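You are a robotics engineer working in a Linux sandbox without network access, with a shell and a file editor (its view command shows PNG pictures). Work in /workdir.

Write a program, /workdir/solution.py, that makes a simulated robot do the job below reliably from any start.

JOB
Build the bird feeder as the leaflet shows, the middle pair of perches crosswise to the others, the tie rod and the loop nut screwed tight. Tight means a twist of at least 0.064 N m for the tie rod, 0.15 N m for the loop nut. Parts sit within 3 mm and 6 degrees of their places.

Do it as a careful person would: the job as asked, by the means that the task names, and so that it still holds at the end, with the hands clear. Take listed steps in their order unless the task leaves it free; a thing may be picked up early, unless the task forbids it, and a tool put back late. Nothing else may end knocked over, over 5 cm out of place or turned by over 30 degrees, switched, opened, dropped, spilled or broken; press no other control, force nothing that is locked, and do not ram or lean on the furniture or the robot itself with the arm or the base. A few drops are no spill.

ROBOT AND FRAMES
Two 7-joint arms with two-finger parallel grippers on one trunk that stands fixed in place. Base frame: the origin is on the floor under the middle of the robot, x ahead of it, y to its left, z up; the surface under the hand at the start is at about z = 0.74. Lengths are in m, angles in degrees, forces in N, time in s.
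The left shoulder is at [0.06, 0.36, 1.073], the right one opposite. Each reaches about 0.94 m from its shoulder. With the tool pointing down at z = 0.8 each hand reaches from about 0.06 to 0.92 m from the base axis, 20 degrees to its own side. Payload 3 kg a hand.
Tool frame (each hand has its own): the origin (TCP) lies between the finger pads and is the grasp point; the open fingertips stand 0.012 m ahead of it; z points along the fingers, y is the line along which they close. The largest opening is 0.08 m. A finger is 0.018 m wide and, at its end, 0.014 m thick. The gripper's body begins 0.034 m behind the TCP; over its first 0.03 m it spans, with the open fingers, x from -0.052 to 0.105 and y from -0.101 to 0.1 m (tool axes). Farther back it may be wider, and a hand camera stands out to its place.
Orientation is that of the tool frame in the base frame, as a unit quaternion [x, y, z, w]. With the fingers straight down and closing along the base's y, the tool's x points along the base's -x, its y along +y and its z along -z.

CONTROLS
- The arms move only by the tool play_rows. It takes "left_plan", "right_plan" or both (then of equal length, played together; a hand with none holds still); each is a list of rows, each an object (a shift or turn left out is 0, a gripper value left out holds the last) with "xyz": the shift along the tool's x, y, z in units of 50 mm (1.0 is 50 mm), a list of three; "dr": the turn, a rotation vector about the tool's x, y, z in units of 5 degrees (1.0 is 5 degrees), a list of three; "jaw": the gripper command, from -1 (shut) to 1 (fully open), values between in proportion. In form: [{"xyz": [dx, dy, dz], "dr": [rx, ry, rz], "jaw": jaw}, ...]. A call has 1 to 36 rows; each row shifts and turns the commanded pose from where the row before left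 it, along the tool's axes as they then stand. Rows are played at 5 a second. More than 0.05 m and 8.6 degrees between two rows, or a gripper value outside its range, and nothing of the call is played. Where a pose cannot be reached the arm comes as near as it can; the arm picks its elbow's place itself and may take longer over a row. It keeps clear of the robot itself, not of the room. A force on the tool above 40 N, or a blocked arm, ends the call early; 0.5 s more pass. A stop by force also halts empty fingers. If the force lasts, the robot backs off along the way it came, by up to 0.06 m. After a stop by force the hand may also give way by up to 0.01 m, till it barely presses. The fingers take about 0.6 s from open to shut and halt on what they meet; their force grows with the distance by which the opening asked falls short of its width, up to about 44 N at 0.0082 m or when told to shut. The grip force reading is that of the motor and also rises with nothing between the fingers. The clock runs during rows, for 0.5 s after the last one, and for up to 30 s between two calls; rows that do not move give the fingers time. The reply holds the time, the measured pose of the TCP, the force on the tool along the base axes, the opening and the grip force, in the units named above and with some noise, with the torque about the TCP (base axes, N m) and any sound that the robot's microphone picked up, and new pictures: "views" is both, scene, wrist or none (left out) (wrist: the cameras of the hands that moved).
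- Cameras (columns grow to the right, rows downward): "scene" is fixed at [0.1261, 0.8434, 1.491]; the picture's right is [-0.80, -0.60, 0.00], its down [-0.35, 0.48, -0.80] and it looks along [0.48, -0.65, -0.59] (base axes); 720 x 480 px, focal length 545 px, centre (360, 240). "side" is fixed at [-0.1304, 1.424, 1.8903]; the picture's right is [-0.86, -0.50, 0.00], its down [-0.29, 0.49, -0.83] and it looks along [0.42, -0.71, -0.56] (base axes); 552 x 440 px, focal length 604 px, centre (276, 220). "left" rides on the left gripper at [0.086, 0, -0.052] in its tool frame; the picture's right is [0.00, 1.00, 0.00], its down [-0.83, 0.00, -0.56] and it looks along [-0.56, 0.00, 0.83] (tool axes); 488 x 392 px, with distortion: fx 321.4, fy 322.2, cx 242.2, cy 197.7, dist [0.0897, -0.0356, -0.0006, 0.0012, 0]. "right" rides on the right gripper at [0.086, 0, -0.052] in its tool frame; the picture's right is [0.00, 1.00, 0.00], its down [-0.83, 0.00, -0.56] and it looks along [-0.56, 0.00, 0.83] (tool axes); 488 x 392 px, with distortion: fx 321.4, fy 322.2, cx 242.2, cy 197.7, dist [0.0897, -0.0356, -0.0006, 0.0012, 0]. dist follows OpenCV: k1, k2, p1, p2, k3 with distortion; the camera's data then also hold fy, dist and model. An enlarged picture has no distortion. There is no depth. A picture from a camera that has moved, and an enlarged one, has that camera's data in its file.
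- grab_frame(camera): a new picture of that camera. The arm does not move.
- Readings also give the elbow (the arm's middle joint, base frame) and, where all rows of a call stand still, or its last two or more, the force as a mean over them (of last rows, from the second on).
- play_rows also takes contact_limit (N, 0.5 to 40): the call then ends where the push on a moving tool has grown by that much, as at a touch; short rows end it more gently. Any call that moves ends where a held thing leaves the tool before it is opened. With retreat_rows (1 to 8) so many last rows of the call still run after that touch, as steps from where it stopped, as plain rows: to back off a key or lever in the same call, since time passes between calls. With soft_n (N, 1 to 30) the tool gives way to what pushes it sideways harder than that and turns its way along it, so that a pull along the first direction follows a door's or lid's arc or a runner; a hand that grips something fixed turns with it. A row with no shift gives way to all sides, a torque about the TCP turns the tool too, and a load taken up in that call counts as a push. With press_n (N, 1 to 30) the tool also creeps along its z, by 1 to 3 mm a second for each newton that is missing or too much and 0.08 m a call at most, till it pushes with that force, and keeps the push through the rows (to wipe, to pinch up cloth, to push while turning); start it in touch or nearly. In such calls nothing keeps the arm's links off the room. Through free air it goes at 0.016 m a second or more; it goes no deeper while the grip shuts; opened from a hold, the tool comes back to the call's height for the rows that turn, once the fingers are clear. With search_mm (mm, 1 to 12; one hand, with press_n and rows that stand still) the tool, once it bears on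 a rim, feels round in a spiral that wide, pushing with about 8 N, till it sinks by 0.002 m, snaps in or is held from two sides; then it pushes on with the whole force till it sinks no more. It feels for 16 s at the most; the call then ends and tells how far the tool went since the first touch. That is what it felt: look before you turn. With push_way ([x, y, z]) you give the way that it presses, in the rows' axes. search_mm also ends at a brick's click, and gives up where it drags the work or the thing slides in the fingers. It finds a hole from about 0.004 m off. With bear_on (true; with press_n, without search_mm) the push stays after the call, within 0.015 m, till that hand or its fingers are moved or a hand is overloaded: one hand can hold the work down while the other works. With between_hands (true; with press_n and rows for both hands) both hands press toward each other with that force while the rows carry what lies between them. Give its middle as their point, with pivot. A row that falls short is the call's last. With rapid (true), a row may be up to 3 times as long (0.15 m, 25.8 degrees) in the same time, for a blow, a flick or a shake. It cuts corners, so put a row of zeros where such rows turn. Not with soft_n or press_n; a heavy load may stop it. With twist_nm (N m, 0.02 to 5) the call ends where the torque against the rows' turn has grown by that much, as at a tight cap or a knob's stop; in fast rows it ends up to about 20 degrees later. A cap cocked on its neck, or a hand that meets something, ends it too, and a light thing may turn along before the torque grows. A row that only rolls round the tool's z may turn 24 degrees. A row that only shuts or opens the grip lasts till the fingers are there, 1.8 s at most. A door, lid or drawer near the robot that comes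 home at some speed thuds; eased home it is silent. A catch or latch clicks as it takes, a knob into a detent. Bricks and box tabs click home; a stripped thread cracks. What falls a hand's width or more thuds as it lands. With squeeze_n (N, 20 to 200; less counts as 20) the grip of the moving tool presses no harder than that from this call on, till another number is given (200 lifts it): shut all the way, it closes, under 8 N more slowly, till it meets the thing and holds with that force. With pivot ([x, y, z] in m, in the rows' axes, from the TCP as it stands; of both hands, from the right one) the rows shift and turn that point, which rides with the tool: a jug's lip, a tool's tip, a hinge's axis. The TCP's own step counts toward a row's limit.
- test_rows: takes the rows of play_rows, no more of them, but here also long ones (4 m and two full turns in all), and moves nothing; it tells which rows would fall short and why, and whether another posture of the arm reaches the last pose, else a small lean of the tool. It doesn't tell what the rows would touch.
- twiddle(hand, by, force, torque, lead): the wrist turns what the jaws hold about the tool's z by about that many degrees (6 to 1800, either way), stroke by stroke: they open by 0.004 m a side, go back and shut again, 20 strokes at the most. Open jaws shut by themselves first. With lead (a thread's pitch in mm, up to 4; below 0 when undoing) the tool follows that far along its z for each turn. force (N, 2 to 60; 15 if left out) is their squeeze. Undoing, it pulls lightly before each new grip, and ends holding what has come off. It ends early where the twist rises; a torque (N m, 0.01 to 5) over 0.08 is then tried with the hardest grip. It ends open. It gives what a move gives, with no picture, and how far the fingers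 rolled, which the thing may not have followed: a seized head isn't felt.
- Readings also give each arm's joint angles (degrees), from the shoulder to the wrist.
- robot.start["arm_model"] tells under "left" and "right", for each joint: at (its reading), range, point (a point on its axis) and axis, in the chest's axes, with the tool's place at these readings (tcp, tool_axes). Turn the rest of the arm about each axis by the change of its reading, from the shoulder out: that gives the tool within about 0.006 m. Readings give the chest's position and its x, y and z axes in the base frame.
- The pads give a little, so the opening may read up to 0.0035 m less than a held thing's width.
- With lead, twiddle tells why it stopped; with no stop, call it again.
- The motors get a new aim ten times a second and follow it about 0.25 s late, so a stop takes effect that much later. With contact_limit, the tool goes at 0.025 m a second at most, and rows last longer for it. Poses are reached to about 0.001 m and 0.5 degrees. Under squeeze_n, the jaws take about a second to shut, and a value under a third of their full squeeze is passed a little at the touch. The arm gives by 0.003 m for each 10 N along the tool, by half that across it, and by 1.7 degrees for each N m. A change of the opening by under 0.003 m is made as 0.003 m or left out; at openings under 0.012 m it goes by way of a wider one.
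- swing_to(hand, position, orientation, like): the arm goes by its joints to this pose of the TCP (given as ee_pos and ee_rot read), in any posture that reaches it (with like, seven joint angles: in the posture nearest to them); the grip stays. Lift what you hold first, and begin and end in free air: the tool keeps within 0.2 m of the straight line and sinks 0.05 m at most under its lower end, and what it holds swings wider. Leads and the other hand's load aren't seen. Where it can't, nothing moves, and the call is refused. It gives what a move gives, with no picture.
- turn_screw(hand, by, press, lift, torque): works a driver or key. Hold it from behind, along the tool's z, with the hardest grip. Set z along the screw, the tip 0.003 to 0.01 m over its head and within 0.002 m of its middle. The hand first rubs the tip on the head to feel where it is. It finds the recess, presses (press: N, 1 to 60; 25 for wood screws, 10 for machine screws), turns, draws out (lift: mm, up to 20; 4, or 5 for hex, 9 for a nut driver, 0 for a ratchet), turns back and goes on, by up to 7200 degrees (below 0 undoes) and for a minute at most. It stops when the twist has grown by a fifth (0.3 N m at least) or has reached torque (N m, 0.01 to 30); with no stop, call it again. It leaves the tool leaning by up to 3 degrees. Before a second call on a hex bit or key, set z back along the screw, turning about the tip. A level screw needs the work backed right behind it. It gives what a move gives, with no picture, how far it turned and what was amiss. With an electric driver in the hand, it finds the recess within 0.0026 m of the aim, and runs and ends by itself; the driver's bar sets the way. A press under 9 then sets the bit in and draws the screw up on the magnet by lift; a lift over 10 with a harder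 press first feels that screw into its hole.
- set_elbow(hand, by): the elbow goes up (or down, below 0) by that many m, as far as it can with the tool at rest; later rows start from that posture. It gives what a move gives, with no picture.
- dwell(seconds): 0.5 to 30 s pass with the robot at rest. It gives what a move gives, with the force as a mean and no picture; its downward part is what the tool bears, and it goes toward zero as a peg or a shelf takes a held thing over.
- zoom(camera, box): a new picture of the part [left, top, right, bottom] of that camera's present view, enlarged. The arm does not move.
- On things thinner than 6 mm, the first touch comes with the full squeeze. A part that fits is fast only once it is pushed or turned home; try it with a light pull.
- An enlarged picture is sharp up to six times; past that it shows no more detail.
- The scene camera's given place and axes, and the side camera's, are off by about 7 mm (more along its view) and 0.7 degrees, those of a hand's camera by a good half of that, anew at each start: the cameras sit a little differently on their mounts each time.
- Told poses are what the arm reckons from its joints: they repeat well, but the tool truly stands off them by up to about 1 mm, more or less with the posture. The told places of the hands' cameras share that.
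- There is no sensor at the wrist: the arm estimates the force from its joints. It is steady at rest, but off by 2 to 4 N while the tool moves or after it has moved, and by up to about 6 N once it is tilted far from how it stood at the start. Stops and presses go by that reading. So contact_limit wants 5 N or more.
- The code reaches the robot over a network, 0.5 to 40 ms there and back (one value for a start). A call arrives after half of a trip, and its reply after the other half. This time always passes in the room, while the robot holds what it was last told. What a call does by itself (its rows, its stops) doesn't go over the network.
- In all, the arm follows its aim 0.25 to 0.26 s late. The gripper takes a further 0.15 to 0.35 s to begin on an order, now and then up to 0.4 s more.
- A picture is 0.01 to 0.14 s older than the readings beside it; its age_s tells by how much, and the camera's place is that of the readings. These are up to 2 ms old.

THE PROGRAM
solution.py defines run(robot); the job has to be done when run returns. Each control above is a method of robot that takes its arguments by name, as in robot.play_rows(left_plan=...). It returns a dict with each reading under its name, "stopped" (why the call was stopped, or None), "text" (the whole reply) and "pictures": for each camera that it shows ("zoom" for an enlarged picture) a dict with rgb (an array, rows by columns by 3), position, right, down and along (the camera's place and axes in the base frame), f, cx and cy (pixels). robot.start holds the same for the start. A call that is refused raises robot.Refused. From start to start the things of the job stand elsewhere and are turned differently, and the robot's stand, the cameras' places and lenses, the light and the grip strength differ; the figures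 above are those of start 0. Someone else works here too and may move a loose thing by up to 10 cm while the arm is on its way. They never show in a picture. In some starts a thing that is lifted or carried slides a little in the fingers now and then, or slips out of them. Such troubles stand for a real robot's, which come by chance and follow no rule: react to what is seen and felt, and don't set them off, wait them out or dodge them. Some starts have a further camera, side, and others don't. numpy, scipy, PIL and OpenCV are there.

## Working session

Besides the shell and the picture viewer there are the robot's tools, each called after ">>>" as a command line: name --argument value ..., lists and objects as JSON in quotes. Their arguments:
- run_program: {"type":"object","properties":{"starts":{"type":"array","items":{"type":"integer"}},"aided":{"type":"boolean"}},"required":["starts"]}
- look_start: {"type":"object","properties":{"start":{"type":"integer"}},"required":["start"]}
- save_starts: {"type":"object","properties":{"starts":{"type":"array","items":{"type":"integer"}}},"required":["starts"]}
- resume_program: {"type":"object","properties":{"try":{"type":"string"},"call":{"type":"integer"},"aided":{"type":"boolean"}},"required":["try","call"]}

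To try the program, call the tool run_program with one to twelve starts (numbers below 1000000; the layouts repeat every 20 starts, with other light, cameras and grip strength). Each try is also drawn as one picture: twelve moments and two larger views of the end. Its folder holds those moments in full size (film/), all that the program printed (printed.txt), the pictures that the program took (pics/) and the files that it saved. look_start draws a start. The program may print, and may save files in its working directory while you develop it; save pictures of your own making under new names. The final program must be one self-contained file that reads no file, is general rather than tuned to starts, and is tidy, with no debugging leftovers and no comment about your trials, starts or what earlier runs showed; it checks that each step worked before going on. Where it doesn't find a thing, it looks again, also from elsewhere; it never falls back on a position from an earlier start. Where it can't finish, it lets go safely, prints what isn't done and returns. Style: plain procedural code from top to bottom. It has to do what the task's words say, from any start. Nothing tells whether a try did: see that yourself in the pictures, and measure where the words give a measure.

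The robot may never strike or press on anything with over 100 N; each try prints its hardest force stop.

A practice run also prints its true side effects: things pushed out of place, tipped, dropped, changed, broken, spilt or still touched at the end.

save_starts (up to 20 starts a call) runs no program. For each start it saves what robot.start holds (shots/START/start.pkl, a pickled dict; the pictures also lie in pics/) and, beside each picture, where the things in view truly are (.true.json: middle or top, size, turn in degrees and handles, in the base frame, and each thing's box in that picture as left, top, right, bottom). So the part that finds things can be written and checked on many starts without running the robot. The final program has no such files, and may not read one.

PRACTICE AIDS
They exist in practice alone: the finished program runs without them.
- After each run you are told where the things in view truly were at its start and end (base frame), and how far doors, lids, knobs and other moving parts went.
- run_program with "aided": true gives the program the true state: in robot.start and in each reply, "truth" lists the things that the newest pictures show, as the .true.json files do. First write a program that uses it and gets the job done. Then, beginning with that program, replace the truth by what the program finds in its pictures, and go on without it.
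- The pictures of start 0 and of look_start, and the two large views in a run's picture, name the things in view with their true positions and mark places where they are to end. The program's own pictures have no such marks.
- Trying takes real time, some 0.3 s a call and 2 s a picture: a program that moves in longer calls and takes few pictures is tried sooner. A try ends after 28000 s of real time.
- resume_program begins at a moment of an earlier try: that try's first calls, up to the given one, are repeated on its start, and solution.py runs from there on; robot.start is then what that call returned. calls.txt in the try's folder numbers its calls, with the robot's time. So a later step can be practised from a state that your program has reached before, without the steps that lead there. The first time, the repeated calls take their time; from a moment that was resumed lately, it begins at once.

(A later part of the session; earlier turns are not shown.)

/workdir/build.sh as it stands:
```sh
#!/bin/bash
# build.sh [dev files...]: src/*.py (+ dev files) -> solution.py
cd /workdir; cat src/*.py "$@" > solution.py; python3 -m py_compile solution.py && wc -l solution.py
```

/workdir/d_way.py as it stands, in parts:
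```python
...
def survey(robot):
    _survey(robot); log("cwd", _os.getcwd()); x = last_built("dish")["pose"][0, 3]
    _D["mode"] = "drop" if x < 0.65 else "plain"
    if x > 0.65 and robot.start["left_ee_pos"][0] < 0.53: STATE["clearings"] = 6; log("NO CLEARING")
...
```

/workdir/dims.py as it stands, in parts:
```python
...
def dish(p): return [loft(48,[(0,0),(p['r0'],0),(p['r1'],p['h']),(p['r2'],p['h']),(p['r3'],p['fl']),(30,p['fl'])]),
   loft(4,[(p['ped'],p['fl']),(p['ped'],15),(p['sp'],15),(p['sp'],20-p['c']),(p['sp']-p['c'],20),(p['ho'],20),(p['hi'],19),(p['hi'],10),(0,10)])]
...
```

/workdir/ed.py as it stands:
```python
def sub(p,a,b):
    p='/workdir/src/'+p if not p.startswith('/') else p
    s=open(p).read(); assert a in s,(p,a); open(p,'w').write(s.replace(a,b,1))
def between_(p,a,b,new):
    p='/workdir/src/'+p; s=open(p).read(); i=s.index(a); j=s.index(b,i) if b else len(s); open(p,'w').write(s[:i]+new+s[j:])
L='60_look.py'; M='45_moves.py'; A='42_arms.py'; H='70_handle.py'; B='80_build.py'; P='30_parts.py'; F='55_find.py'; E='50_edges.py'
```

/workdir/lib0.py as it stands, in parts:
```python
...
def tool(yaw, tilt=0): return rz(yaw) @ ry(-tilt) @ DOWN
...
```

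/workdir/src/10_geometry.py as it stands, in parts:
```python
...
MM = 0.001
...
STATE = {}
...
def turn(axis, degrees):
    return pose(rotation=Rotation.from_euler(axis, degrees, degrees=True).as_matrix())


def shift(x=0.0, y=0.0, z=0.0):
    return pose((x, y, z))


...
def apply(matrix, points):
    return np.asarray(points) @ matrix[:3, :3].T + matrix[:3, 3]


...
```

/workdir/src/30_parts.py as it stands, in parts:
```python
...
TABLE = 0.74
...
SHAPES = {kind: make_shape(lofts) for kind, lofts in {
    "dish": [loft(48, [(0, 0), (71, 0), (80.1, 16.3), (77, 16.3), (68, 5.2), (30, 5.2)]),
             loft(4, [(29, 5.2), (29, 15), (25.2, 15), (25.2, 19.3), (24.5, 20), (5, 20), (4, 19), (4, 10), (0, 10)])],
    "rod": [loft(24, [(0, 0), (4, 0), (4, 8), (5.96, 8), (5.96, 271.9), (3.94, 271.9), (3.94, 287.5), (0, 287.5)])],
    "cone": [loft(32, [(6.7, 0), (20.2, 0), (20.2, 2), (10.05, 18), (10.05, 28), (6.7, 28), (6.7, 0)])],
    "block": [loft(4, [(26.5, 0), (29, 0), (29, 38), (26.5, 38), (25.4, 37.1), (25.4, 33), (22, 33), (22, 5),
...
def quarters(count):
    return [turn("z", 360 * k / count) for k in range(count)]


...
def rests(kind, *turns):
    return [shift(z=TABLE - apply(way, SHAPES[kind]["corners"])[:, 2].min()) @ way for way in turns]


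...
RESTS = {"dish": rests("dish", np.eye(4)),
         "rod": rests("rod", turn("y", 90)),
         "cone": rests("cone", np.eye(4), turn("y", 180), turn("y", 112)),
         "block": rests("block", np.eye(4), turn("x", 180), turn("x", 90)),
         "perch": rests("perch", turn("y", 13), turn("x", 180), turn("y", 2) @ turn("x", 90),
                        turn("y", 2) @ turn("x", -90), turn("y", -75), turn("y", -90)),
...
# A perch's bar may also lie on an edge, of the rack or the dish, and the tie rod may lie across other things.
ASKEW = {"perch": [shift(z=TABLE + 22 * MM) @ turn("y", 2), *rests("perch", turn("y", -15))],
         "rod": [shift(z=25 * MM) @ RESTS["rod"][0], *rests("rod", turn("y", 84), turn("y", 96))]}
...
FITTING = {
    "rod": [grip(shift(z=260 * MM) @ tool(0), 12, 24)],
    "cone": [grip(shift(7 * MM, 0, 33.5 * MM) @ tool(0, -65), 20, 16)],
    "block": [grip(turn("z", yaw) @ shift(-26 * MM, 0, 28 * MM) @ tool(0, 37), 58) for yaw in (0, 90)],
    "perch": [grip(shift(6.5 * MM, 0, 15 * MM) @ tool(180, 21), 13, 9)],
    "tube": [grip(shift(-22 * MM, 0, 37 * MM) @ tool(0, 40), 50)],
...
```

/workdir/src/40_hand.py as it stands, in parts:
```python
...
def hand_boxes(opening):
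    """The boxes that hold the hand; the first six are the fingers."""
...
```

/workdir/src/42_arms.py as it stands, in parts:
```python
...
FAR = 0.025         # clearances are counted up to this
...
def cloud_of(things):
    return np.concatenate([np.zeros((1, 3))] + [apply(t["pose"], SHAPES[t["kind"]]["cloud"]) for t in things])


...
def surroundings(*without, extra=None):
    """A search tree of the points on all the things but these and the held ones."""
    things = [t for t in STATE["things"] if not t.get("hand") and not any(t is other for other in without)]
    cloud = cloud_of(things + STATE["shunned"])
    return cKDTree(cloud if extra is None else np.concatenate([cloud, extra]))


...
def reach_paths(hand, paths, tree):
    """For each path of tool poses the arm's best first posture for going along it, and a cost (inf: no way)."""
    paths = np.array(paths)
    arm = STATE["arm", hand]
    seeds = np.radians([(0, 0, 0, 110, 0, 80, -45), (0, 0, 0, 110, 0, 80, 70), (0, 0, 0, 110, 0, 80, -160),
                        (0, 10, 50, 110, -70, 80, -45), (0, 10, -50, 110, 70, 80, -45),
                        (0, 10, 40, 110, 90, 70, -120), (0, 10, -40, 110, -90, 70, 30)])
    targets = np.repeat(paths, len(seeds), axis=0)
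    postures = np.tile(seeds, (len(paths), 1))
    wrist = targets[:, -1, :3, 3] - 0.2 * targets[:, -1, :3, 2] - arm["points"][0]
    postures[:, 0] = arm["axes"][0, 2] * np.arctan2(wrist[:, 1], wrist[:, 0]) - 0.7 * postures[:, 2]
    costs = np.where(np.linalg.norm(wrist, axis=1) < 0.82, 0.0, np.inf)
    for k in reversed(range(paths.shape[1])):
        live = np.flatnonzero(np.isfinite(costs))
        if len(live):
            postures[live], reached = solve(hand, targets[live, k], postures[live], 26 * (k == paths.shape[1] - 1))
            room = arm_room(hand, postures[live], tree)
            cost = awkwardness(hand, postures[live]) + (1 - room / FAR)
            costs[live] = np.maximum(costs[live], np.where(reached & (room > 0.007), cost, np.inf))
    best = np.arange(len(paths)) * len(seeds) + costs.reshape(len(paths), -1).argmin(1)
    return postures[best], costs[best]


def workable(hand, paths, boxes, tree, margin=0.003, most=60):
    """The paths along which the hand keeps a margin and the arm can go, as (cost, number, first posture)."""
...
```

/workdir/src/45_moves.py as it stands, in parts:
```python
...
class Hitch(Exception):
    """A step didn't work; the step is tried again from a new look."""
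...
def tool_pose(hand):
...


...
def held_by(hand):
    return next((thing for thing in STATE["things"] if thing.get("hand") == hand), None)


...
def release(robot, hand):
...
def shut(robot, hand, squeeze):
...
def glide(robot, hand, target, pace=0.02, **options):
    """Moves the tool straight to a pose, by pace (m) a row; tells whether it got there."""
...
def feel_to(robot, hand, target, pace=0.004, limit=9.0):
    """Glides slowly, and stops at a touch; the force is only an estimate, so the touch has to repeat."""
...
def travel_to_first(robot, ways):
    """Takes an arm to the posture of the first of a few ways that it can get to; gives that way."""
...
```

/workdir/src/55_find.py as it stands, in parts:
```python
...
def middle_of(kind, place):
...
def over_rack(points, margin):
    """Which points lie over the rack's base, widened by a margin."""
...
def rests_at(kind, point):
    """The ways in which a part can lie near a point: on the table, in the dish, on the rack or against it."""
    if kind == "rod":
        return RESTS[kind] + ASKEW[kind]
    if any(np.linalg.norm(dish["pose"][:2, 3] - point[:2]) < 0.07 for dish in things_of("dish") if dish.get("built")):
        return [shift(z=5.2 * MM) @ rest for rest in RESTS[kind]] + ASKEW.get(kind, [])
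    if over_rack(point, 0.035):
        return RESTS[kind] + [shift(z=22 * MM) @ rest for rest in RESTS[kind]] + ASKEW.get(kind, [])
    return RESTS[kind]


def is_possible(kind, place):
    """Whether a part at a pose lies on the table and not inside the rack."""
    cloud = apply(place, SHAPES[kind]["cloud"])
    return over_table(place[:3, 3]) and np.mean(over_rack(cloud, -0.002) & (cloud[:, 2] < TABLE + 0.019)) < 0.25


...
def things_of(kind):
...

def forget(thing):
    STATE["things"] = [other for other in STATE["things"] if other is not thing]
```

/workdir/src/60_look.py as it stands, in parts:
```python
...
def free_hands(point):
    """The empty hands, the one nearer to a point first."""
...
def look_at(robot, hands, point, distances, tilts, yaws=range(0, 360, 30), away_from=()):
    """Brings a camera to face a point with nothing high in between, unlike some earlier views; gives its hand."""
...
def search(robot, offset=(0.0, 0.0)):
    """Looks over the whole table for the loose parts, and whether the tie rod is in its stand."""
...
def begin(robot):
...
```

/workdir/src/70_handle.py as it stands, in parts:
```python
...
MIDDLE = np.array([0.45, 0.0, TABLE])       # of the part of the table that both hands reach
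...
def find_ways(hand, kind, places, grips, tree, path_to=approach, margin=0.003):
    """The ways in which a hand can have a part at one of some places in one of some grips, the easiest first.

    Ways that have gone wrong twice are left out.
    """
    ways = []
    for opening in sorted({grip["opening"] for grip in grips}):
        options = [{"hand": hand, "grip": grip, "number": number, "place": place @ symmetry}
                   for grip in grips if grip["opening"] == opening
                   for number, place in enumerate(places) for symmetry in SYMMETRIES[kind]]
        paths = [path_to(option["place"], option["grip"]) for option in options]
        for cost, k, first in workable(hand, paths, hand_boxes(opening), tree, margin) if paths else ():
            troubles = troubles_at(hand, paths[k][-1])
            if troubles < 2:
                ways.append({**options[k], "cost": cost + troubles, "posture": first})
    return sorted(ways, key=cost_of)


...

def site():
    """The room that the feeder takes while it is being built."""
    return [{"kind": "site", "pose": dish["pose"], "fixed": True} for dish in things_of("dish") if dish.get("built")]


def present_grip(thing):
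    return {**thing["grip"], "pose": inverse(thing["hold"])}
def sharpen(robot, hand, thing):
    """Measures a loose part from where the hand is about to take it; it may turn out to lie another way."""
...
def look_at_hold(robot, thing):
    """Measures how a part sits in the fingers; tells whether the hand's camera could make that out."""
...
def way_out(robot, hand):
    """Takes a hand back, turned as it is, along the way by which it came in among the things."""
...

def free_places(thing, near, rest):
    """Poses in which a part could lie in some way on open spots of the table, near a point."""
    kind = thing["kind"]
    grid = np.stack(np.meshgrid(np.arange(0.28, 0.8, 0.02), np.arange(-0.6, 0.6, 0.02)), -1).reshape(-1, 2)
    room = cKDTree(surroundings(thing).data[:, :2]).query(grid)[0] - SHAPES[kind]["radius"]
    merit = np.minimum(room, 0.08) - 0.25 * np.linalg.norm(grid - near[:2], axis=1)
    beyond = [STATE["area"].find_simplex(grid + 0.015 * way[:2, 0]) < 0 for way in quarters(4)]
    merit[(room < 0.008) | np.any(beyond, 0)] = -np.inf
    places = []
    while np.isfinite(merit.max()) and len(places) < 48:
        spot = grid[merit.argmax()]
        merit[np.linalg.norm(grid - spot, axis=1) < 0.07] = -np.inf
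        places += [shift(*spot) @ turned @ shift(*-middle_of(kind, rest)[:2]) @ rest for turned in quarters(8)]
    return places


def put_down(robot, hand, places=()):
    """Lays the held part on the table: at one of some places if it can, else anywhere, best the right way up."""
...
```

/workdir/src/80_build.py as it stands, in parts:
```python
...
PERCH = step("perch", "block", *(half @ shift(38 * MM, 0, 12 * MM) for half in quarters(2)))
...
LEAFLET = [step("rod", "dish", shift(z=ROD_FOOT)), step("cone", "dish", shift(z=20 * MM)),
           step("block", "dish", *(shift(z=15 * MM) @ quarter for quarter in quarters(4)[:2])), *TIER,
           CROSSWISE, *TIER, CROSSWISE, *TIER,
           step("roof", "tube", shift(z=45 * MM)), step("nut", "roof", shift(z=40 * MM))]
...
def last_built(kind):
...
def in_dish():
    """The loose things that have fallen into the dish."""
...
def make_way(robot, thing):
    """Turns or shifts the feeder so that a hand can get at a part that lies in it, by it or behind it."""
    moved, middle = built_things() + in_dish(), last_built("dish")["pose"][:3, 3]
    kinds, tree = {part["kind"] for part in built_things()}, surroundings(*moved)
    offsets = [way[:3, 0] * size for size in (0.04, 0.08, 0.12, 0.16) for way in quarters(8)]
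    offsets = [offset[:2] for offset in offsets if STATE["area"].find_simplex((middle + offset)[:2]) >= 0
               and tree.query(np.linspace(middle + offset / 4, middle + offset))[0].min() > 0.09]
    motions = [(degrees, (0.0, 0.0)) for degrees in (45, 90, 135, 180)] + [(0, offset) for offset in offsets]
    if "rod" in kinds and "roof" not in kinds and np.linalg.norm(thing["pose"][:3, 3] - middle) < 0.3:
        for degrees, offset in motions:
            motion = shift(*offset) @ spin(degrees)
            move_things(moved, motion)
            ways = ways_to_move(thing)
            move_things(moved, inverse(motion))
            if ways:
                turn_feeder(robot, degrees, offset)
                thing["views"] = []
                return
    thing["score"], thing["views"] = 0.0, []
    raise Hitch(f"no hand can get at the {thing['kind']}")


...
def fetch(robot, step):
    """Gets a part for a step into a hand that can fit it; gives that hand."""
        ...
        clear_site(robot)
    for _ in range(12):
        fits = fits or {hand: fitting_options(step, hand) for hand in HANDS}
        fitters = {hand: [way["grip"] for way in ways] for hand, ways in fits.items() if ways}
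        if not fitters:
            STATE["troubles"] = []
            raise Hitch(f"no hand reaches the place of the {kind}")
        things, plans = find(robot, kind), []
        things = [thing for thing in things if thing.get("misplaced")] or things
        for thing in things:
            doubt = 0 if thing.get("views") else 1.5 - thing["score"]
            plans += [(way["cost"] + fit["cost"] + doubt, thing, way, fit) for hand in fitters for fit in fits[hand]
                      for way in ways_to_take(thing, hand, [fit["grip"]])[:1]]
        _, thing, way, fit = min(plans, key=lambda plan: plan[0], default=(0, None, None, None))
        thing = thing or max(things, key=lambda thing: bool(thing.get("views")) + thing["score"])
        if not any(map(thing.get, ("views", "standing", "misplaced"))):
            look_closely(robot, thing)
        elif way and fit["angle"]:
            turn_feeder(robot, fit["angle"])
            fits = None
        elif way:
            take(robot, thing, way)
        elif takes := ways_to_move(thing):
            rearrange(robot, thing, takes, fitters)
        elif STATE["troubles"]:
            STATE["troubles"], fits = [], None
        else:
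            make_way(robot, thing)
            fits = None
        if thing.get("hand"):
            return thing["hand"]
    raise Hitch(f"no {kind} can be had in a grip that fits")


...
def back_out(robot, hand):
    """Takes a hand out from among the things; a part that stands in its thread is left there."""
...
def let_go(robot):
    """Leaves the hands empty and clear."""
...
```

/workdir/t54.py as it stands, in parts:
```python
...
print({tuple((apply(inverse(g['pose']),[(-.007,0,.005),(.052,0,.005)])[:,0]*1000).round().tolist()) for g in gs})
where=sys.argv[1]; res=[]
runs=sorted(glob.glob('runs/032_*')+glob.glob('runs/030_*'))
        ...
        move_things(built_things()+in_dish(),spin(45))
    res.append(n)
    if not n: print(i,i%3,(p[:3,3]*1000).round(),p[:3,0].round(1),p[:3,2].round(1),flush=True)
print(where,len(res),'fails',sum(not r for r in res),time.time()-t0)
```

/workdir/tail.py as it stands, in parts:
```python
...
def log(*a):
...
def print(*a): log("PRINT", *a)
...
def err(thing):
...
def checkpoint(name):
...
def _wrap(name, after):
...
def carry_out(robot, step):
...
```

```bash
cd /workdir && cat > e55.py <<'EOF'
from ed import *
sub(P,'''ASKEW = {"perch": [shift(z=TABLE + 22 * MM) @ turn("y", 2), *rests("perch", turn("y", -15))],''',
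'''ASKEW = {"perch": [shift(z=TABLE + 22 * MM) @ turn("y", 2), *rests("perch", turn("y", -15)),
                   *rests("perch", *(turn("y", pitch) @ turn("x", roll) for pitch in (-23, 26) for roll in (75, -75, 180)))],''')
sub(P,'''                   *rests("perch", *(turn("y", pitch) @ turn("x", roll) for pitch in (-23, 26) for roll in (75, -75, 180)))],''',
'''                   *rests("perch", *(turn("y", a) @ turn("x", b) for a in (-23, 26) for b in (75, -75, 180)))],''')
between_(F,'''    if any(np.linalg.norm(dish["pose"][:2, 3] - point[:2]) < 0.07''','''def is_possible''','''    away = min([1.0] + [np.linalg.norm(dish["pose"][:2, 3] - point[:2]) for dish in site()])
    heights = (5.2, 11) if away < 0.07 else (0, 22) if over_rack(point, 0.035) else (0, 9) if away < 0.1 else (0,)
    askew = ASKEW.get(kind, []) if len(heights) > 1 else []
    return [shift(z=height * MM) @ rest for height in heights for rest in RESTS[kind]] + askew


''')
sub(H,'''def site():
    """The room that the feeder takes while it is being built."""
    return [{"kind": "site", "pose": dish["pose"], "fixed": True} for dish in things_of("dish") if dish.get("built")]


''','')
sub(F,'''def forget(thing):''','''def site():
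    """The room that the feeder takes while it is being built."""
    return [{"kind": "site", "pose": dish["pose"], "fixed": True} for dish in things_of("dish") if dish.get("built")]


def forget(thing):''')
sub(H,'''def free_places(''','''def look_again(robot, thing):
    """Measures a loose part from a second side as well, which tells how high it lies and how it leans."""
    middle = middle_of(thing["kind"], thing["pose"])
    sharpen(robot, look_at(robot, free_hands(middle), middle, (0.2, 0.27), (-10, 5), away_from=thing["views"]), thing)


def nudge(robot, thing):
    """Pushes a part that lies too cramped for any grip along the table; tells whether there was a way to do that."""
    kind, tree, cloud = thing["kind"], surroundings(thing), cloud_of([thing])[1:]
    foot, back = shift(*middle_of(kind, thing["pose"])[:2], cloud[:, 2].min() + 0.014), SHAPES[kind]["radius"] + 0.024
    paths, rooms = [], []
    for way in quarters(24):
        room = [tree.query(cloud + length * way[:3, 0], distance_upper_bound=FAR)[0].min() for length in (0, 0.02, 0.05)]
        if min(room[1:]) >= min(room[0] - 0.0015, 0.002):
            stops = [(-back, 0.09), (-back, 0.0), (0.035 - back, 0.0), (0.07 - back, 0.0), (0.06 - back, 0.09)]
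            paths += [[foot @ way @ shift(along, aside, up) @ tool(yaw, tilt) for along, up in stops]
                      for aside in (0, 0.008, -0.008) for yaw in range(0, 360, 90) for tilt in (0, 20, -20)]
            rooms += [min(room[-1], FAR)] * (len(paths) - len(rooms))
    ways = [{"hand": hand, "posture": first, "path": paths[k], "cost": cost - 2 * rooms[k] / FAR}
            for hand in HANDS for cost, k, first in (workable(hand, paths, hand_boxes(0.0), tree, 0.0005) if paths else ())]
    if not ways:
        return False
    way = travel_to_first(robot, sorted(ways, key=cost_of))
    hand, path = way["hand"], way["path"]
    shut(robot, hand, 20)
    if feel_to(robot, hand, path[1]):
        feel_to(robot, hand, path[3], limit=7.0)
    STATE["way out", hand] = [shift(z=0.09) @ tool_pose(hand)]
    way_out(robot, hand)
    thing.update(pose=shift(*0.6 * (path[3] - path[1])[:3, 3]) @ thing["pose"], views=[])
    return True


def free_places(''')
sub(B,'''        elif STATE["troubles"]:
            STATE["troubles"], fits = [], None
        else:
            make_way(robot, thing)
            fits = None
''','''        elif len(thing.get("views", [])) == 1:
            look_again(robot, thing)
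        elif STATE["troubles"] or make_way(robot, thing) or nudge(robot, thing):
            STATE["troubles"], fits = [], None
        else:
            thing["score"], thing["views"] = 0.0, []
            raise Hitch(f"no hand can get at the {kind}")
''')
sub(B,'''so that a hand can get at a part that lies in it, by it or behind it."""''','''so that a hand gets at a part in it, by it or behind it; tells if it could."""''')
sub(B,'''                thing["views"] = []
                return
    thing["score"], thing["views"] = 0.0, []
    raise Hitch(f"no hand can get at the {thing['kind']}")
''','''                thing["views"] = []
                return True
    return False
''')
sub(B,'''        things = [thing for thing in things if thing.get("misplaced")] or things
''','''        fallen = [thing for thing in in_dish() if thing["kind"] == kind and thing["score"] > 0.4]
        things = [thing for thing in things if thing.get("misplaced")] or fallen or things
''')
EOF
python3 e55.py; awk 'length>120 {print FILENAME":"FNR": "$0}' src/*.py
python3 - <<'EOF'
s=open('/workdir/t54.py').read()
s=s.replace("    res.append(n)\n","""    if not n:
        try: nudge(None,thing)
        except StopIteration: n=-1
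    res.append(n)
""").replace("where=sys.argv[1]","def travel_to_first(r,w): raise StopIteration\nwhere=sys.argv[1]").replace("'fails',","'nudged',res.count(-1),'fails',")
open('/workdir/t54.py','w').write(s)
EOF
(python3 t54.py rack > /tmp/a.txt 2>&1 &  python3 t54.py dish > /tmp/b.txt 2>&1; wait); cat /tmp/a.txt; tail -1 /tmp/b.txt
```

```text
src/70_handle.py:177:         room = [tree.query(cloud + length * way[:3, 0], distance_upper_bound=FAR)[0].min() for length in (0, 0.02, 0.05)]
src/70_handle.py:184:             for hand in HANDS for cost, k, first in (workable(hand, paths, hand_boxes(0.0), tree, 0.0005) if paths else ())]
{(9.0, -6.0), (9.0, -0.0), (0.0, -6.0), (0.0, -0.0), (9.0, 6.0), (-9.0, -6.0), (-9.0, 0.0), (-0.0, 6.0), (-9.0, 6.0)}
21 0 [ 20. -33.   7.] [ 1.   0.2 -0. ] [ 0.2 -1.   0. ]
59 2 [199.  54.   7.] [-1.   0.1 -0. ] [-0.1 -1.   0. ]
rack 120 nudged 11 fails 2 31.537811040878296
dish 49 nudged 2 fails 17 42.462414026260376
```

```bash
cd /workdir && cat > e56.py <<'EOF'
from ed import *
between_(H,'''def nudge(''','''    way = travel_to_first(robot, sorted(ways, key=cost_of))
    hand, path''','''def ways_to_nudge(thing):
    """Ways in which a hand's shut fingers can come down beside a part and push it to a freer spot."""
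    kind, tree, cloud = thing["kind"], surroundings(thing), cloud_of([thing])[1:]
    foot, back = shift(*middle_of(kind, thing["pose"])[:2], cloud[:, 2].min() + 0.014), SHAPES[kind]["radius"] + 0.024
    stops = [(-back, 0.09), (-back, 0.0), (0.035 - back, 0.0), (0.07 - back, 0.0), (0.07 - back, 0.09)]
    paths, rooms = [], []
    for way in quarters(24):
        room = [min(tree.query(cloud + length * way[:3, 0])[0].min(), FAR) for length in (0, 0.02, 0.05)]
        end = apply(foot @ way, (0.05, 0, 0))
        if min(room[1:]) >= min(room[0] - 0.0015, 0.002) and end[0] > 0.25 and np.linalg.norm(end - MIDDLE) < 0.6:
            paths += [[foot @ way @ shift(along, aside, up) @ tool(yaw, tilt) for along, up in stops]
                      for aside in (0, 0.008, -0.008) for yaw in range(0, 360, 90) for tilt in (0, 20, -20)]
            rooms += room[-1:] * (len(paths) - len(rooms))
    return [{"hand": hand, "posture": first, "path": paths[k], "cost": cost - 2 * rooms[k] / FAR}
            for hand in HANDS for cost, k, first in workable(hand, paths, hand_boxes(0.0), tree, 0.0005)]


def nudge(robot, thing):
    """Pushes a part that lies too cramped for any grip along the table; tells whether there was a way to do that."""
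    ways = ways_to_nudge(thing)
    if not ways:
        return False
''')
sub(A,'''    paths = np.array(paths)
    room = np.full(len(paths), FAR)
''','''    if not paths:
        return []
    paths = np.array(paths)
    room = np.full(len(paths), FAR)
''')
sub(H,"workable(hand, paths, hand_boxes(opening), tree, margin) if paths else ():","workable(hand, paths, hand_boxes(opening), tree, margin):")
EOF
python3 e56.py; awk 'length>120 {print FILENAME":"FNR": "$0}' src/*.py; python3 t54.py rack | tail -1
cat > d_rack.py <<'EOF'

_find = find
def find(robot, kind):
    for offset in ((0, 0), (-0.08, 0.1), None):
        new = [t for t in things_of(kind) if not t.get("built") and not t.get("fixed")]
        if new: return new
        if offset: search(robot, offset)
    raise Hitch("not found")
def _run(robot):
    global fitting_options
    begin(robot); survey(robot); carry_out(robot, LEAFLET[0])
    rng = np.random.default_rng(int(abs(last_built("dish")["pose"][0, 3]) * 1e6))
    fitting_options = lambda step, hand: [{"grip": g, "cost": 0, "angle": 0} for g in FITTING["perch"]]
    picks = 0
    for n in range(6):
        STATE["troubles"] = []
        for attempt in range(8):
            try:
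                for hand in HANDS: back_out(robot, hand)
                for t in STATE["things"]: t["views"] = []
                for hand in filter(held_by, HANDS): put_down(robot, hand)
                if STATE["astray"]:
                    search(robot); STATE["astray"] = False; checkpoint(f"d{picks}")
                hand = fetch(robot, PERCH); thing = held_by(hand)
                if over_rack(thing["pose"][:3, 3], 0.0) and picks < 9:
                    picks += 1
                    if picks % 2:
                        glide(robot, hand, shift(z=-rng.uniform(0, 0.04)) @ tool_pose(hand) @ turn("y", rng.uniform(-15, 15)) @ turn("x", rng.uniform(-6, 6)), 0.008)
                        release(robot, hand); forget(thing); STATE["astray"] = True; STATE["way out", hand] = [shift(z=0.05) @ tool_pose(hand)]
                        raise Hitch("TEST DROP")
                if not look_at_hold(robot, thing): raise Hitch("bad hold")
                put_down(robot, hand, free_places(thing, np.array([0.4, -0.3 if hand == "right" else 0.3, TABLE]), RESTS["perch"][0])[:16]); thing["fixed"] = True; log("RESULT got", n); break
            except Hitch as h: print("get", h)
        else:
            log("RESULT FAILED", n); checkpoint("fail"); break
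    let_go(robot)
_wrap("make_way", lambda r, robot, t: log("  made way", r, err(t)))
_wrap("nudge", lambda r, robot, t: log("  nudged", r, err(t)))
_wrap("look_again", lambda r, robot, t: log("  again", err(t)))
EOF
./build.sh tail.py d_rack.py
```

```text
rack 120 nudged 11 fails 2 31.18321204185486
2658 solution.py
```

>>> run_program --starts '[30,31,32,33,47,52,53,55]' --aided true

```text
start 30: the program ran to its end; ended at 630 s after 367 calls; force stops 0; side effects: none; picture: runs/033_start30/film.png
truly, at the start (base frame, m): feeder dish middle [0.49, 0.061, 0.75], turned -2.0 degrees; seed cone middle [0.495, 0.337, 0.754], turned -92.0 degrees; port block middle [0.63, 0.315, 0.759], turned 71.0 degrees; perch middle [0.624, -0.005, 0.746], turned 156.0 degrees; perch middle [0.707, -0.125, 0.761], turned -177.0 degrees; seed tube middle [0.618, 0.492, 0.765], turned 63.0 degrees; port block middle [0.499, 0.431, 0.759], turned 91.0 degrees; perch middle [0.745, -0.164, 0.757], turned -141.0 degrees; perch middle [0.703, -0.218, 0.761], turned -164.0 degrees; seed tube middle [0.482, 0.25, 0.765], turned 156.0 degrees; port block middle [0.72, 0.15, 0.759], turned -175.0 degrees; perch middle [0.713, -0.252, 0.761], turned -164.0 degrees; perch middle [0.723, -0.287, 0.761], turned -164.0 degrees; seed tube middle [0.743, 0.352, 0.765], turned -158.0 degrees; feeder roof middle [0.542, -0.209, 0.76], turned -165.0 degrees; tie rod middle [0.758, -0.325, 0.888], turned -74.0 degrees
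truly, at the end (base frame, m): feeder dish middle [0.492, 0.062, 0.75], turned -34.0 degrees; seed cone middle [0.495, 0.337, 0.754], turned -92.0 degrees; port block middle [0.63, 0.315, 0.759], turned 71.0 degrees; perch middle [0.68, 0.019, 0.746], turned 45.0 degrees; perch middle [0.502, -0.101, 0.746], turned 0.0 degrees; seed tube middle [0.618, 0.492, 0.765], turned 63.0 degrees; port block middle [0.499, 0.431, 0.759], turned 91.0 degrees; perch middle [0.62, -0.323, 0.746], turned -90.0 degrees; perch middle [0.541, -0.321, 0.746], turned -46.0 degrees; seed tube middle [0.482, 0.25, 0.765], turned 156.0 degrees; port block middle [0.72, 0.15, 0.759], turned -175.0 degrees; perch middle [0.56, 0.36, 0.746], turned 90.0 degrees; perch middle [0.58, 0.2, 0.746], turned -45.0 degrees; seed tube middle [0.743, 0.352, 0.765], turned -158.0 degrees; feeder roof middle [0.542, -0.209, 0.76], turned -165.0 degrees; tie rod middle [0.492, 0.062, 0.896], turned 87.0 degrees

start 31: the program ran to its end; ended at 821 s after 471 calls; force stops 0; side effects: none; picture: runs/033_start31/film.png
truly, at the start (base frame, m): feeder dish middle [0.392, 0.119, 0.75], turned 83.0 degrees; seed cone middle [0.288, 0.567, 0.754], turned -43.0 degrees; port block middle [0.225, 0.253, 0.759], turned -103.0 degrees; perch middle [0.514, 0.213, 0.746], turned 148.0 degrees; perch middle [0.607, 0.03, 0.746], turned -26.0 degrees; seed tube middle [0.387, 0.42, 0.765], turned 129.0 degrees; port block middle [0.397, 0.285, 0.759], turned -5.0 degrees; perch middle [0.488, -0.097, 0.761], turned -180.0 degrees; perch middle [0.488, -0.133, 0.761], turned -180.0 degrees; seed tube middle [0.517, 0.299, 0.765], turned 171.0 degrees; port block middle [0.511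, 0.462, 0.759], turned 114.0 degrees; perch middle [0.488, -0.169, 0.761], turned -180.0 degrees; perch middle [0.488, -0.205, 0.761], turned -180.0 degrees; seed tube middle [0.242, 0.397, 0.765], turned 44.0 degrees; feeder roof middle [0.317, -0.096, 0.76], turned -119.0 degrees; tie rod middle [0.51, -0.252, 0.888], turned -90.0 degrees
truly, at the end (base frame, m): feeder dish middle [0.392, 0.12, 0.75], turned 63.0 degrees; seed cone middle [0.288, 0.567, 0.754], turned -43.0 degrees; port block middle [0.225, 0.253, 0.759], turned -103.0 degrees; perch middle [0.421, -0.179, 0.746], turned -90.0 degrees; perch middle [0.381, -0.22, 0.746], turned -45.0 degrees; seed tube middle [0.387, 0.42, 0.765], turned 129.0 degrees; port block middle [0.397, 0.285, 0.759], turned -5.0 degrees; perch middle [0.56, 0.08, 0.746], turned -45.0 degrees; perch middle [0.4, -0.02, 0.746], turned 45.0 degrees; seed tube middle [0.517, 0.299, 0.765], turned 171.0 degrees; port block middle [0.511, 0.462, 0.759], turned 114.0 degrees; perch middle [0.498, 0.04, 0.746], turned -45.0 degrees; perch middle [0.341, 0.0, 0.746], turned 0.0 degrees; seed tube middle [0.242, 0.397, 0.765], turned 44.0 degrees; feeder roof middle [0.317, -0.096, 0.76], turned -119.0 degrees; tie rod middle [0.392, 0.12, 0.896], turned 94.0 degrees

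start 32: the program ran to its end; ended at 777 s after 459 calls; force stops 1, the hardest at 40 N; side effects: none; picture: runs/033_start32/film.png
truly, at the start (base frame, m): feeder dish middle [0.413, 0.014, 0.75], turned -87.0 degrees; seed cone middle [0.407, 0.486, 0.754], turned 72.0 degrees; port block middle [0.368, 0.275, 0.759], turned 81.0 degrees; perch middle [0.603, 0.194, 0.746], turned 3.0 degrees; perch middle [0.637, -0.033, 0.761], turned 157.0 degrees; seed tube middle [0.345, 0.397, 0.765], turned -140.0 degrees; port block middle [0.498, 0.192, 0.759], turned 89.0 degrees; perch middle [0.623, -0.066, 0.761], turned 157.0 degrees; perch middle [0.609, -0.099, 0.761], turned 157.0 degrees; seed tube middle [0.579, 0.393, 0.765], turned 23.0 degrees; port block middle [0.68, 0.101, 0.759], turned -98.0 degrees; perch middle [0.595, -0.132, 0.761], turned 157.0 degrees; perch middle [0.58, -0.165, 0.761], turned 157.0 degrees; seed tube middle [0.609, 0.284, 0.765], turned -8.0 degrees; feeder roof middle [0.407, -0.209, 0.76], turned 5.0 degrees; tie rod middle [0.582, -0.217, 0.888], turned -113.0 degrees
truly, at the end (base frame, m): feeder dish middle [0.415, 0.016, 0.75], turned -116.0 degrees; seed cone middle [0.407, 0.486, 0.754], turned 72.0 degrees; port block middle [0.368, 0.275, 0.759], turned 81.0 degrees; perch middle [0.443, 0.261, 0.746], turned 45.0 degrees; perch middle [0.461, 0.362, 0.746], turned 45.0 degrees; seed tube middle [0.345, 0.397, 0.765], turned -140.0 degrees; port block middle [0.498, 0.192, 0.759], turned 89.0 degrees; perch middle [0.52, 0.32, 0.746], turned 90.0 degrees; perch middle [0.641, -0.261, 0.746], turned -45.0 degrees; seed tube middle [0.579, 0.393, 0.765], turned 23.0 degrees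; port block middle [0.68, 0.101, 0.759], turned -98.0 degrees; perch middle [0.601, 0.179, 0.746], turned 45.0 degrees; perch middle [0.44, 0.42, 0.746], turned -90.0 degrees; seed tube middle [0.609, 0.284, 0.765], turned -8.0 degrees; feeder roof middle [0.407, -0.209, 0.76], turned 5.0 degrees; tie rod middle [0.415, 0.016, 0.896], turned 34.0 degrees

start 33: the program ran to its end; ended at 860 s after 486 calls; force stops 0; side effects: none; picture: runs/033_start33/film.png
truly, at the start (base frame, m): feeder dish middle [0.508, -0.05, 0.75], turned -100.0 degrees; seed cone middle [0.572, 0.119, 0.754], turned -52.0 degrees; port block middle [0.341, 0.034, 0.759], turned -84.0 degrees; perch middle [0.646, -0.068, 0.746], turned -64.0 degrees; perch middle [0.743, -0.273, 0.746], turned -70.0 degrees; seed tube middle [0.646, 0.132, 0.765], turned -165.0 degrees; port block middle [0.476, 0.184, 0.759], turned -77.0 degrees; perch middle [0.588, -0.294, 0.761], turned 175.0 degrees; perch middle [0.585, -0.33, 0.761], turned 175.0 degrees; seed tube middle [0.344, 0.408, 0.765], turned -94.0 degrees; port block middle [0.518, 0.305, 0.759], turned -166.0 degrees; perch middle [0.582, -0.366, 0.761], turned 175.0 degrees; perch middle [0.579, -0.402, 0.761], turned 175.0 degrees; seed tube middle [0.374, 0.151, 0.765], turned -113.0 degrees; feeder roof middle [0.442, -0.267, 0.76], turned 142.0 degrees; tie rod middle [0.598, -0.45, 0.888], turned -95.0 degrees
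truly, at the end (base frame, m): feeder dish middle [0.511, -0.049, 0.75], turned -144.0 degrees; seed cone middle [0.572, 0.119, 0.754], turned -52.0 degrees; port block middle [0.341, 0.034, 0.759], turned -84.0 degrees; perch middle [0.679, -0.119, 0.746], turned -90.0 degrees; perch middle [0.72, -0.321, 0.746], turned -90.0 degrees; seed tube middle [0.646, 0.132, 0.765], turned -165.0 degrees; port block middle [0.476, 0.184, 0.759], turned -77.0 degrees; perch middle [0.559, 0.219, 0.746], turned 1.0 degrees; perch middle [0.5, -0.179, 0.746], turned 0.0 degrees; seed tube middle [0.344, 0.408, 0.765], turned -94.0 degrees; port block middle [0.518, 0.305, 0.759], turned -166.0 degrees; perch middle [0.421, 0.339, 0.746], turned 90.0 degrees; perch middle [0.36, 0.34, 0.746], turned -45.0 degrees; seed tube middle [0.374, 0.151, 0.765], turned -113.0 degrees; feeder roof middle [0.443, -0.267, 0.76], turned 141.0 degrees; tie rod middle [0.511, -0.049, 0.896], turned 66.0 degrees

start 47: the program ran to its end; ended at 753 s after 430 calls; force stops 0; side effects: none; picture: runs/033_start47/film.png
truly, at the start (base frame, m): feeder dish middle [0.42, 0.068, 0.75], turned -65.0 degrees; seed cone middle [0.539, 0.428, 0.754], turned -138.0 degrees; port block middle [0.339, 0.299, 0.759], turned 110.0 degrees; perch middle [0.584, -0.078, 0.746], turned -20.0 degrees; perch middle [0.666, -0.092, 0.761], turned -179.0 degrees; seed tube middle [0.629, 0.168, 0.765], turned -10.0 degrees; port block middle [0.329, 0.46, 0.759], turned 34.0 degrees; perch middle [0.667, -0.128, 0.761], turned -179.0 degrees; perch middle [0.667, -0.164, 0.761], turned -179.0 degrees; seed tube middle [0.559, 0.337, 0.765], turned 126.0 degrees; port block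 middle [0.639, 0.039, 0.759], turned 161.0 degrees; perch middle [0.668, -0.2, 0.761], turned -179.0 degrees; perch middle [0.668, -0.236, 0.761], turned -179.0 degrees; seed tube middle [0.444, 0.27, 0.765], turned -161.0 degrees; feeder roof middle [0.377, -0.141, 0.76], turned -136.0 degrees; tie rod middle [0.692, -0.283, 0.888], turned -89.0 degrees
truly, at the end (base frame, m): feeder dish middle [0.419, 0.068, 0.75], turned -92.0 degrees; seed cone middle [0.539, 0.428, 0.754], turned -138.0 degrees; port block middle [0.339, 0.299, 0.759], turned 110.0 degrees; perch middle [0.6, -0.34, 0.746], turned -90.0 degrees; perch middle [0.52, -0.339, 0.746], turned -45.0 degrees; seed tube middle [0.629, 0.168, 0.765], turned -10.0 degrees; port block middle [0.329, 0.46, 0.759], turned 34.0 degrees; perch middle [0.56, -0.142, 0.746], turned -90.0 degrees; perch middle [0.461, -0.259, 0.746], turned 0.0 degrees; seed tube middle [0.559, 0.337, 0.765], turned 126.0 degrees; port block middle [0.639, 0.039, 0.759], turned 161.0 degrees; perch middle [0.501, -0.061, 0.746], turned 0.0 degrees; perch middle [0.48, -0.199, 0.746], turned -45.0 degrees; seed tube middle [0.444, 0.27, 0.765], turned -161.0 degrees; feeder roof middle [0.377, -0.141, 0.76], turned -136.0 degrees; tie rod middle [0.419, 0.068, 0.896], turned 88.0 degrees

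start 52: the program ran to its end; ended at 2000 s after 1302 calls; force stops 0; side effects: none; picture: runs/033_start52/film.png
truly, at the start (base frame, m): feeder dish middle [0.413, 0.015, 0.75], turned -87.0 degrees; seed cone middle [0.406, 0.487, 0.754], turned 72.0 degrees; port block middle [0.368, 0.276, 0.759], turned 81.0 degrees; perch middle [0.603, 0.195, 0.746], turned 3.0 degrees; perch middle [0.637, -0.032, 0.761], turned 157.0 degrees; seed tube middle [0.345, 0.397, 0.765], turned -140.0 degrees; port block middle [0.498, 0.192, 0.759], turned 89.0 degrees; perch middle [0.623, -0.065, 0.761], turned 157.0 degrees; perch middle [0.609, -0.098, 0.761], turned 157.0 degrees; seed tube middle [0.579, 0.393, 0.765], turned 23.0 degrees; port block middle [0.68, 0.102, 0.759], turned -98.0 degrees; perch middle [0.595, -0.131, 0.761], turned 157.0 degrees; perch middle [0.58, -0.164, 0.761], turned 157.0 degrees; seed tube middle [0.608, 0.285, 0.765], turned -8.0 degrees; feeder roof middle [0.407, -0.209, 0.76], turned 5.0 degrees; tie rod middle [0.582, -0.216, 0.888], turned -113.0 degrees
truly, at the end (base frame, m): feeder dish middle [0.417, 0.015, 0.75], turned -120.0 degrees; seed cone middle [0.406, 0.487, 0.754], turned 72.0 degrees; port block middle [0.368, 0.276, 0.759], turned 81.0 degrees; perch middle [0.48, 0.42, 0.746], turned 90.0 degrees; perch middle [0.558, -0.019, 0.746], turned -180.0 degrees; seed tube middle [0.345, 0.397, 0.765], turned -140.0 degrees; port block middle [0.498, 0.192, 0.759], turned 89.0 degrees; perch middle [0.5, -0.101, 0.746], turned -90.0 degrees; perch middle [0.621, -0.281, 0.746], turned -45.0 degrees; seed tube middle [0.579, 0.393, 0.765], turned 23.0 degrees; port block middle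 [0.68, 0.102, 0.759], turned -98.0 degrees; perch middle [0.56, 0.079, 0.746], turned -90.0 degrees; perch middle [0.419, 0.36, 0.746], turned 0.0 degrees; seed tube middle [0.608, 0.285, 0.765], turned -8.0 degrees; feeder roof middle [0.406, -0.209, 0.76], turned 4.0 degrees; tie rod middle [0.417, 0.015, 0.896], turned 31.0 degrees

start 53: the program ran to its end; ended at 609 s after 350 calls; force stops 0; side effects: none; picture: runs/033_start53/film.png
truly, at the start (base frame, m): feeder dish middle [0.508, -0.05, 0.75], turned -100.0 degrees; seed cone middle [0.572, 0.119, 0.754], turned -52.0 degrees; port block middle [0.341, 0.034, 0.759], turned -84.0 degrees; perch middle [0.646, -0.068, 0.746], turned -64.0 degrees; perch middle [0.743, -0.272, 0.746], turned -70.0 degrees; seed tube middle [0.646, 0.132, 0.765], turned -165.0 degrees; port block middle [0.476, 0.184, 0.759], turned -77.0 degrees; perch middle [0.588, -0.294, 0.761], turned 175.0 degrees; perch middle [0.585, -0.33, 0.761], turned 175.0 degrees; seed tube middle [0.344, 0.408, 0.765], turned -94.0 degrees; port block middle [0.518, 0.305, 0.759], turned -166.0 degrees; perch middle [0.582, -0.366, 0.761], turned 175.0 degrees; perch middle [0.579, -0.402, 0.761], turned 175.0 degrees; seed tube middle [0.374, 0.152, 0.765], turned -113.0 degrees; feeder roof middle [0.442, -0.267, 0.76], turned 142.0 degrees; tie rod middle [0.598, -0.45, 0.888], turned -95.0 degrees
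truly, at the end (base frame, m): feeder dish middle [0.507, -0.049, 0.75], turned -132.0 degrees; seed cone middle [0.572, 0.119, 0.754], turned -52.0 degrees; port block middle [0.341, 0.034, 0.759], turned -84.0 degrees; perch middle [0.68, -0.101, 0.746], turned -90.0 degrees; perch middle [0.679, -0.281, 0.746], turned -46.0 degrees; seed tube middle [0.646, 0.132, 0.765], turned -165.0 degrees; port block middle [0.476, 0.184, 0.759], turned -77.0 degrees; perch middle [0.7, -0.361, 0.746], turned -90.0 degrees; perch middle [0.5, -0.181, 0.746], turned -1.0 degrees; seed tube middle [0.344, 0.408, 0.765], turned -94.0 degrees; port block middle [0.518, 0.305, 0.759], turned -166.0 degrees; perch middle [0.38, 0.279, 0.746], turned 45.0 degrees; perch middle [0.7, -0.201, 0.746], turned -90.0 degrees; seed tube middle [0.374, 0.152, 0.765], turned -113.0 degrees; feeder roof middle [0.442, -0.267, 0.76], turned 142.0 degrees; tie rod middle [0.507, -0.049, 0.896], turned 64.0 degrees

start 55: the program ran to its end; ended at 1131 s after 690 calls; force stops 3, the hardest at 43 N; side effects: bf rod is still touched; picture: runs/033_start55/film.png
truly, at the start (base frame, m): feeder dish middle [0.609, 0.019, 0.75], turned 86.0 degrees; seed cone middle [0.698, 0.275, 0.754], turned -3.0 degrees; port block middle [0.43, -0.129, 0.759], turned -47.0 degrees; perch middle [0.392, 0.042, 0.746], turned 60.0 degrees; perch middle [0.793, -0.085, 0.746], turned -88.0 degrees; seed tube middle [0.409, 0.556, 0.765], turned 115.0 degrees; port block middle [0.395, 0.295, 0.759], turned 111.0 degrees; perch middle [0.538, -0.215, 0.746], turned 123.0 degrees; perch middle [0.629, -0.228, 0.761], turned 174.0 degrees; seed tube middle [0.541, 0.156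, 0.765], turned 43.0 degrees; port block middle [0.632, 0.476, 0.759], turned 16.0 degrees; perch middle [0.625, -0.264, 0.761], turned 174.0 degrees; perch middle [0.723, -0.392, 0.746], turned 113.0 degrees; seed tube middle [0.659, 0.146, 0.765], turned -94.0 degrees; feeder roof middle [0.426, -0.292, 0.76], turned 60.0 degrees; tie rod middle [0.638, -0.349, 0.888], turned -96.0 degrees
truly, at the end (base frame, m): feeder dish middle [0.612, 0.027, 0.75], turned 136.0 degrees; seed cone middle [0.698, 0.275, 0.754], turned -3.0 degrees; port block middle [0.43, -0.129, 0.759], turned -47.0 degrees; perch middle [0.392, 0.042, 0.746], turned 60.0 degrees; perch middle [0.823, -0.084, 0.75], turned -101.0 degrees; seed tube middle [0.409, 0.556, 0.765], turned 115.0 degrees; port block middle [0.395, 0.295, 0.759], turned 111.0 degrees; perch middle [0.538, -0.215, 0.746], turned 123.0 degrees; perch middle [0.628, -0.228, 0.761], turned 173.0 degrees; seed tube middle [0.541, 0.156, 0.765], turned 43.0 degrees; port block middle [0.632, 0.476, 0.759], turned 16.0 degrees; perch middle [0.624, -0.264, 0.761], turned 173.0 degrees; perch middle [0.723, -0.392, 0.746], turned 113.0 degrees; seed tube middle [0.659, 0.146, 0.765], turned -94.0 degrees; feeder roof middle [0.426, -0.292, 0.76], turned 60.0 degrees; tie rod middle [0.613, 0.029, 0.902], turned -119.0 degrees
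```

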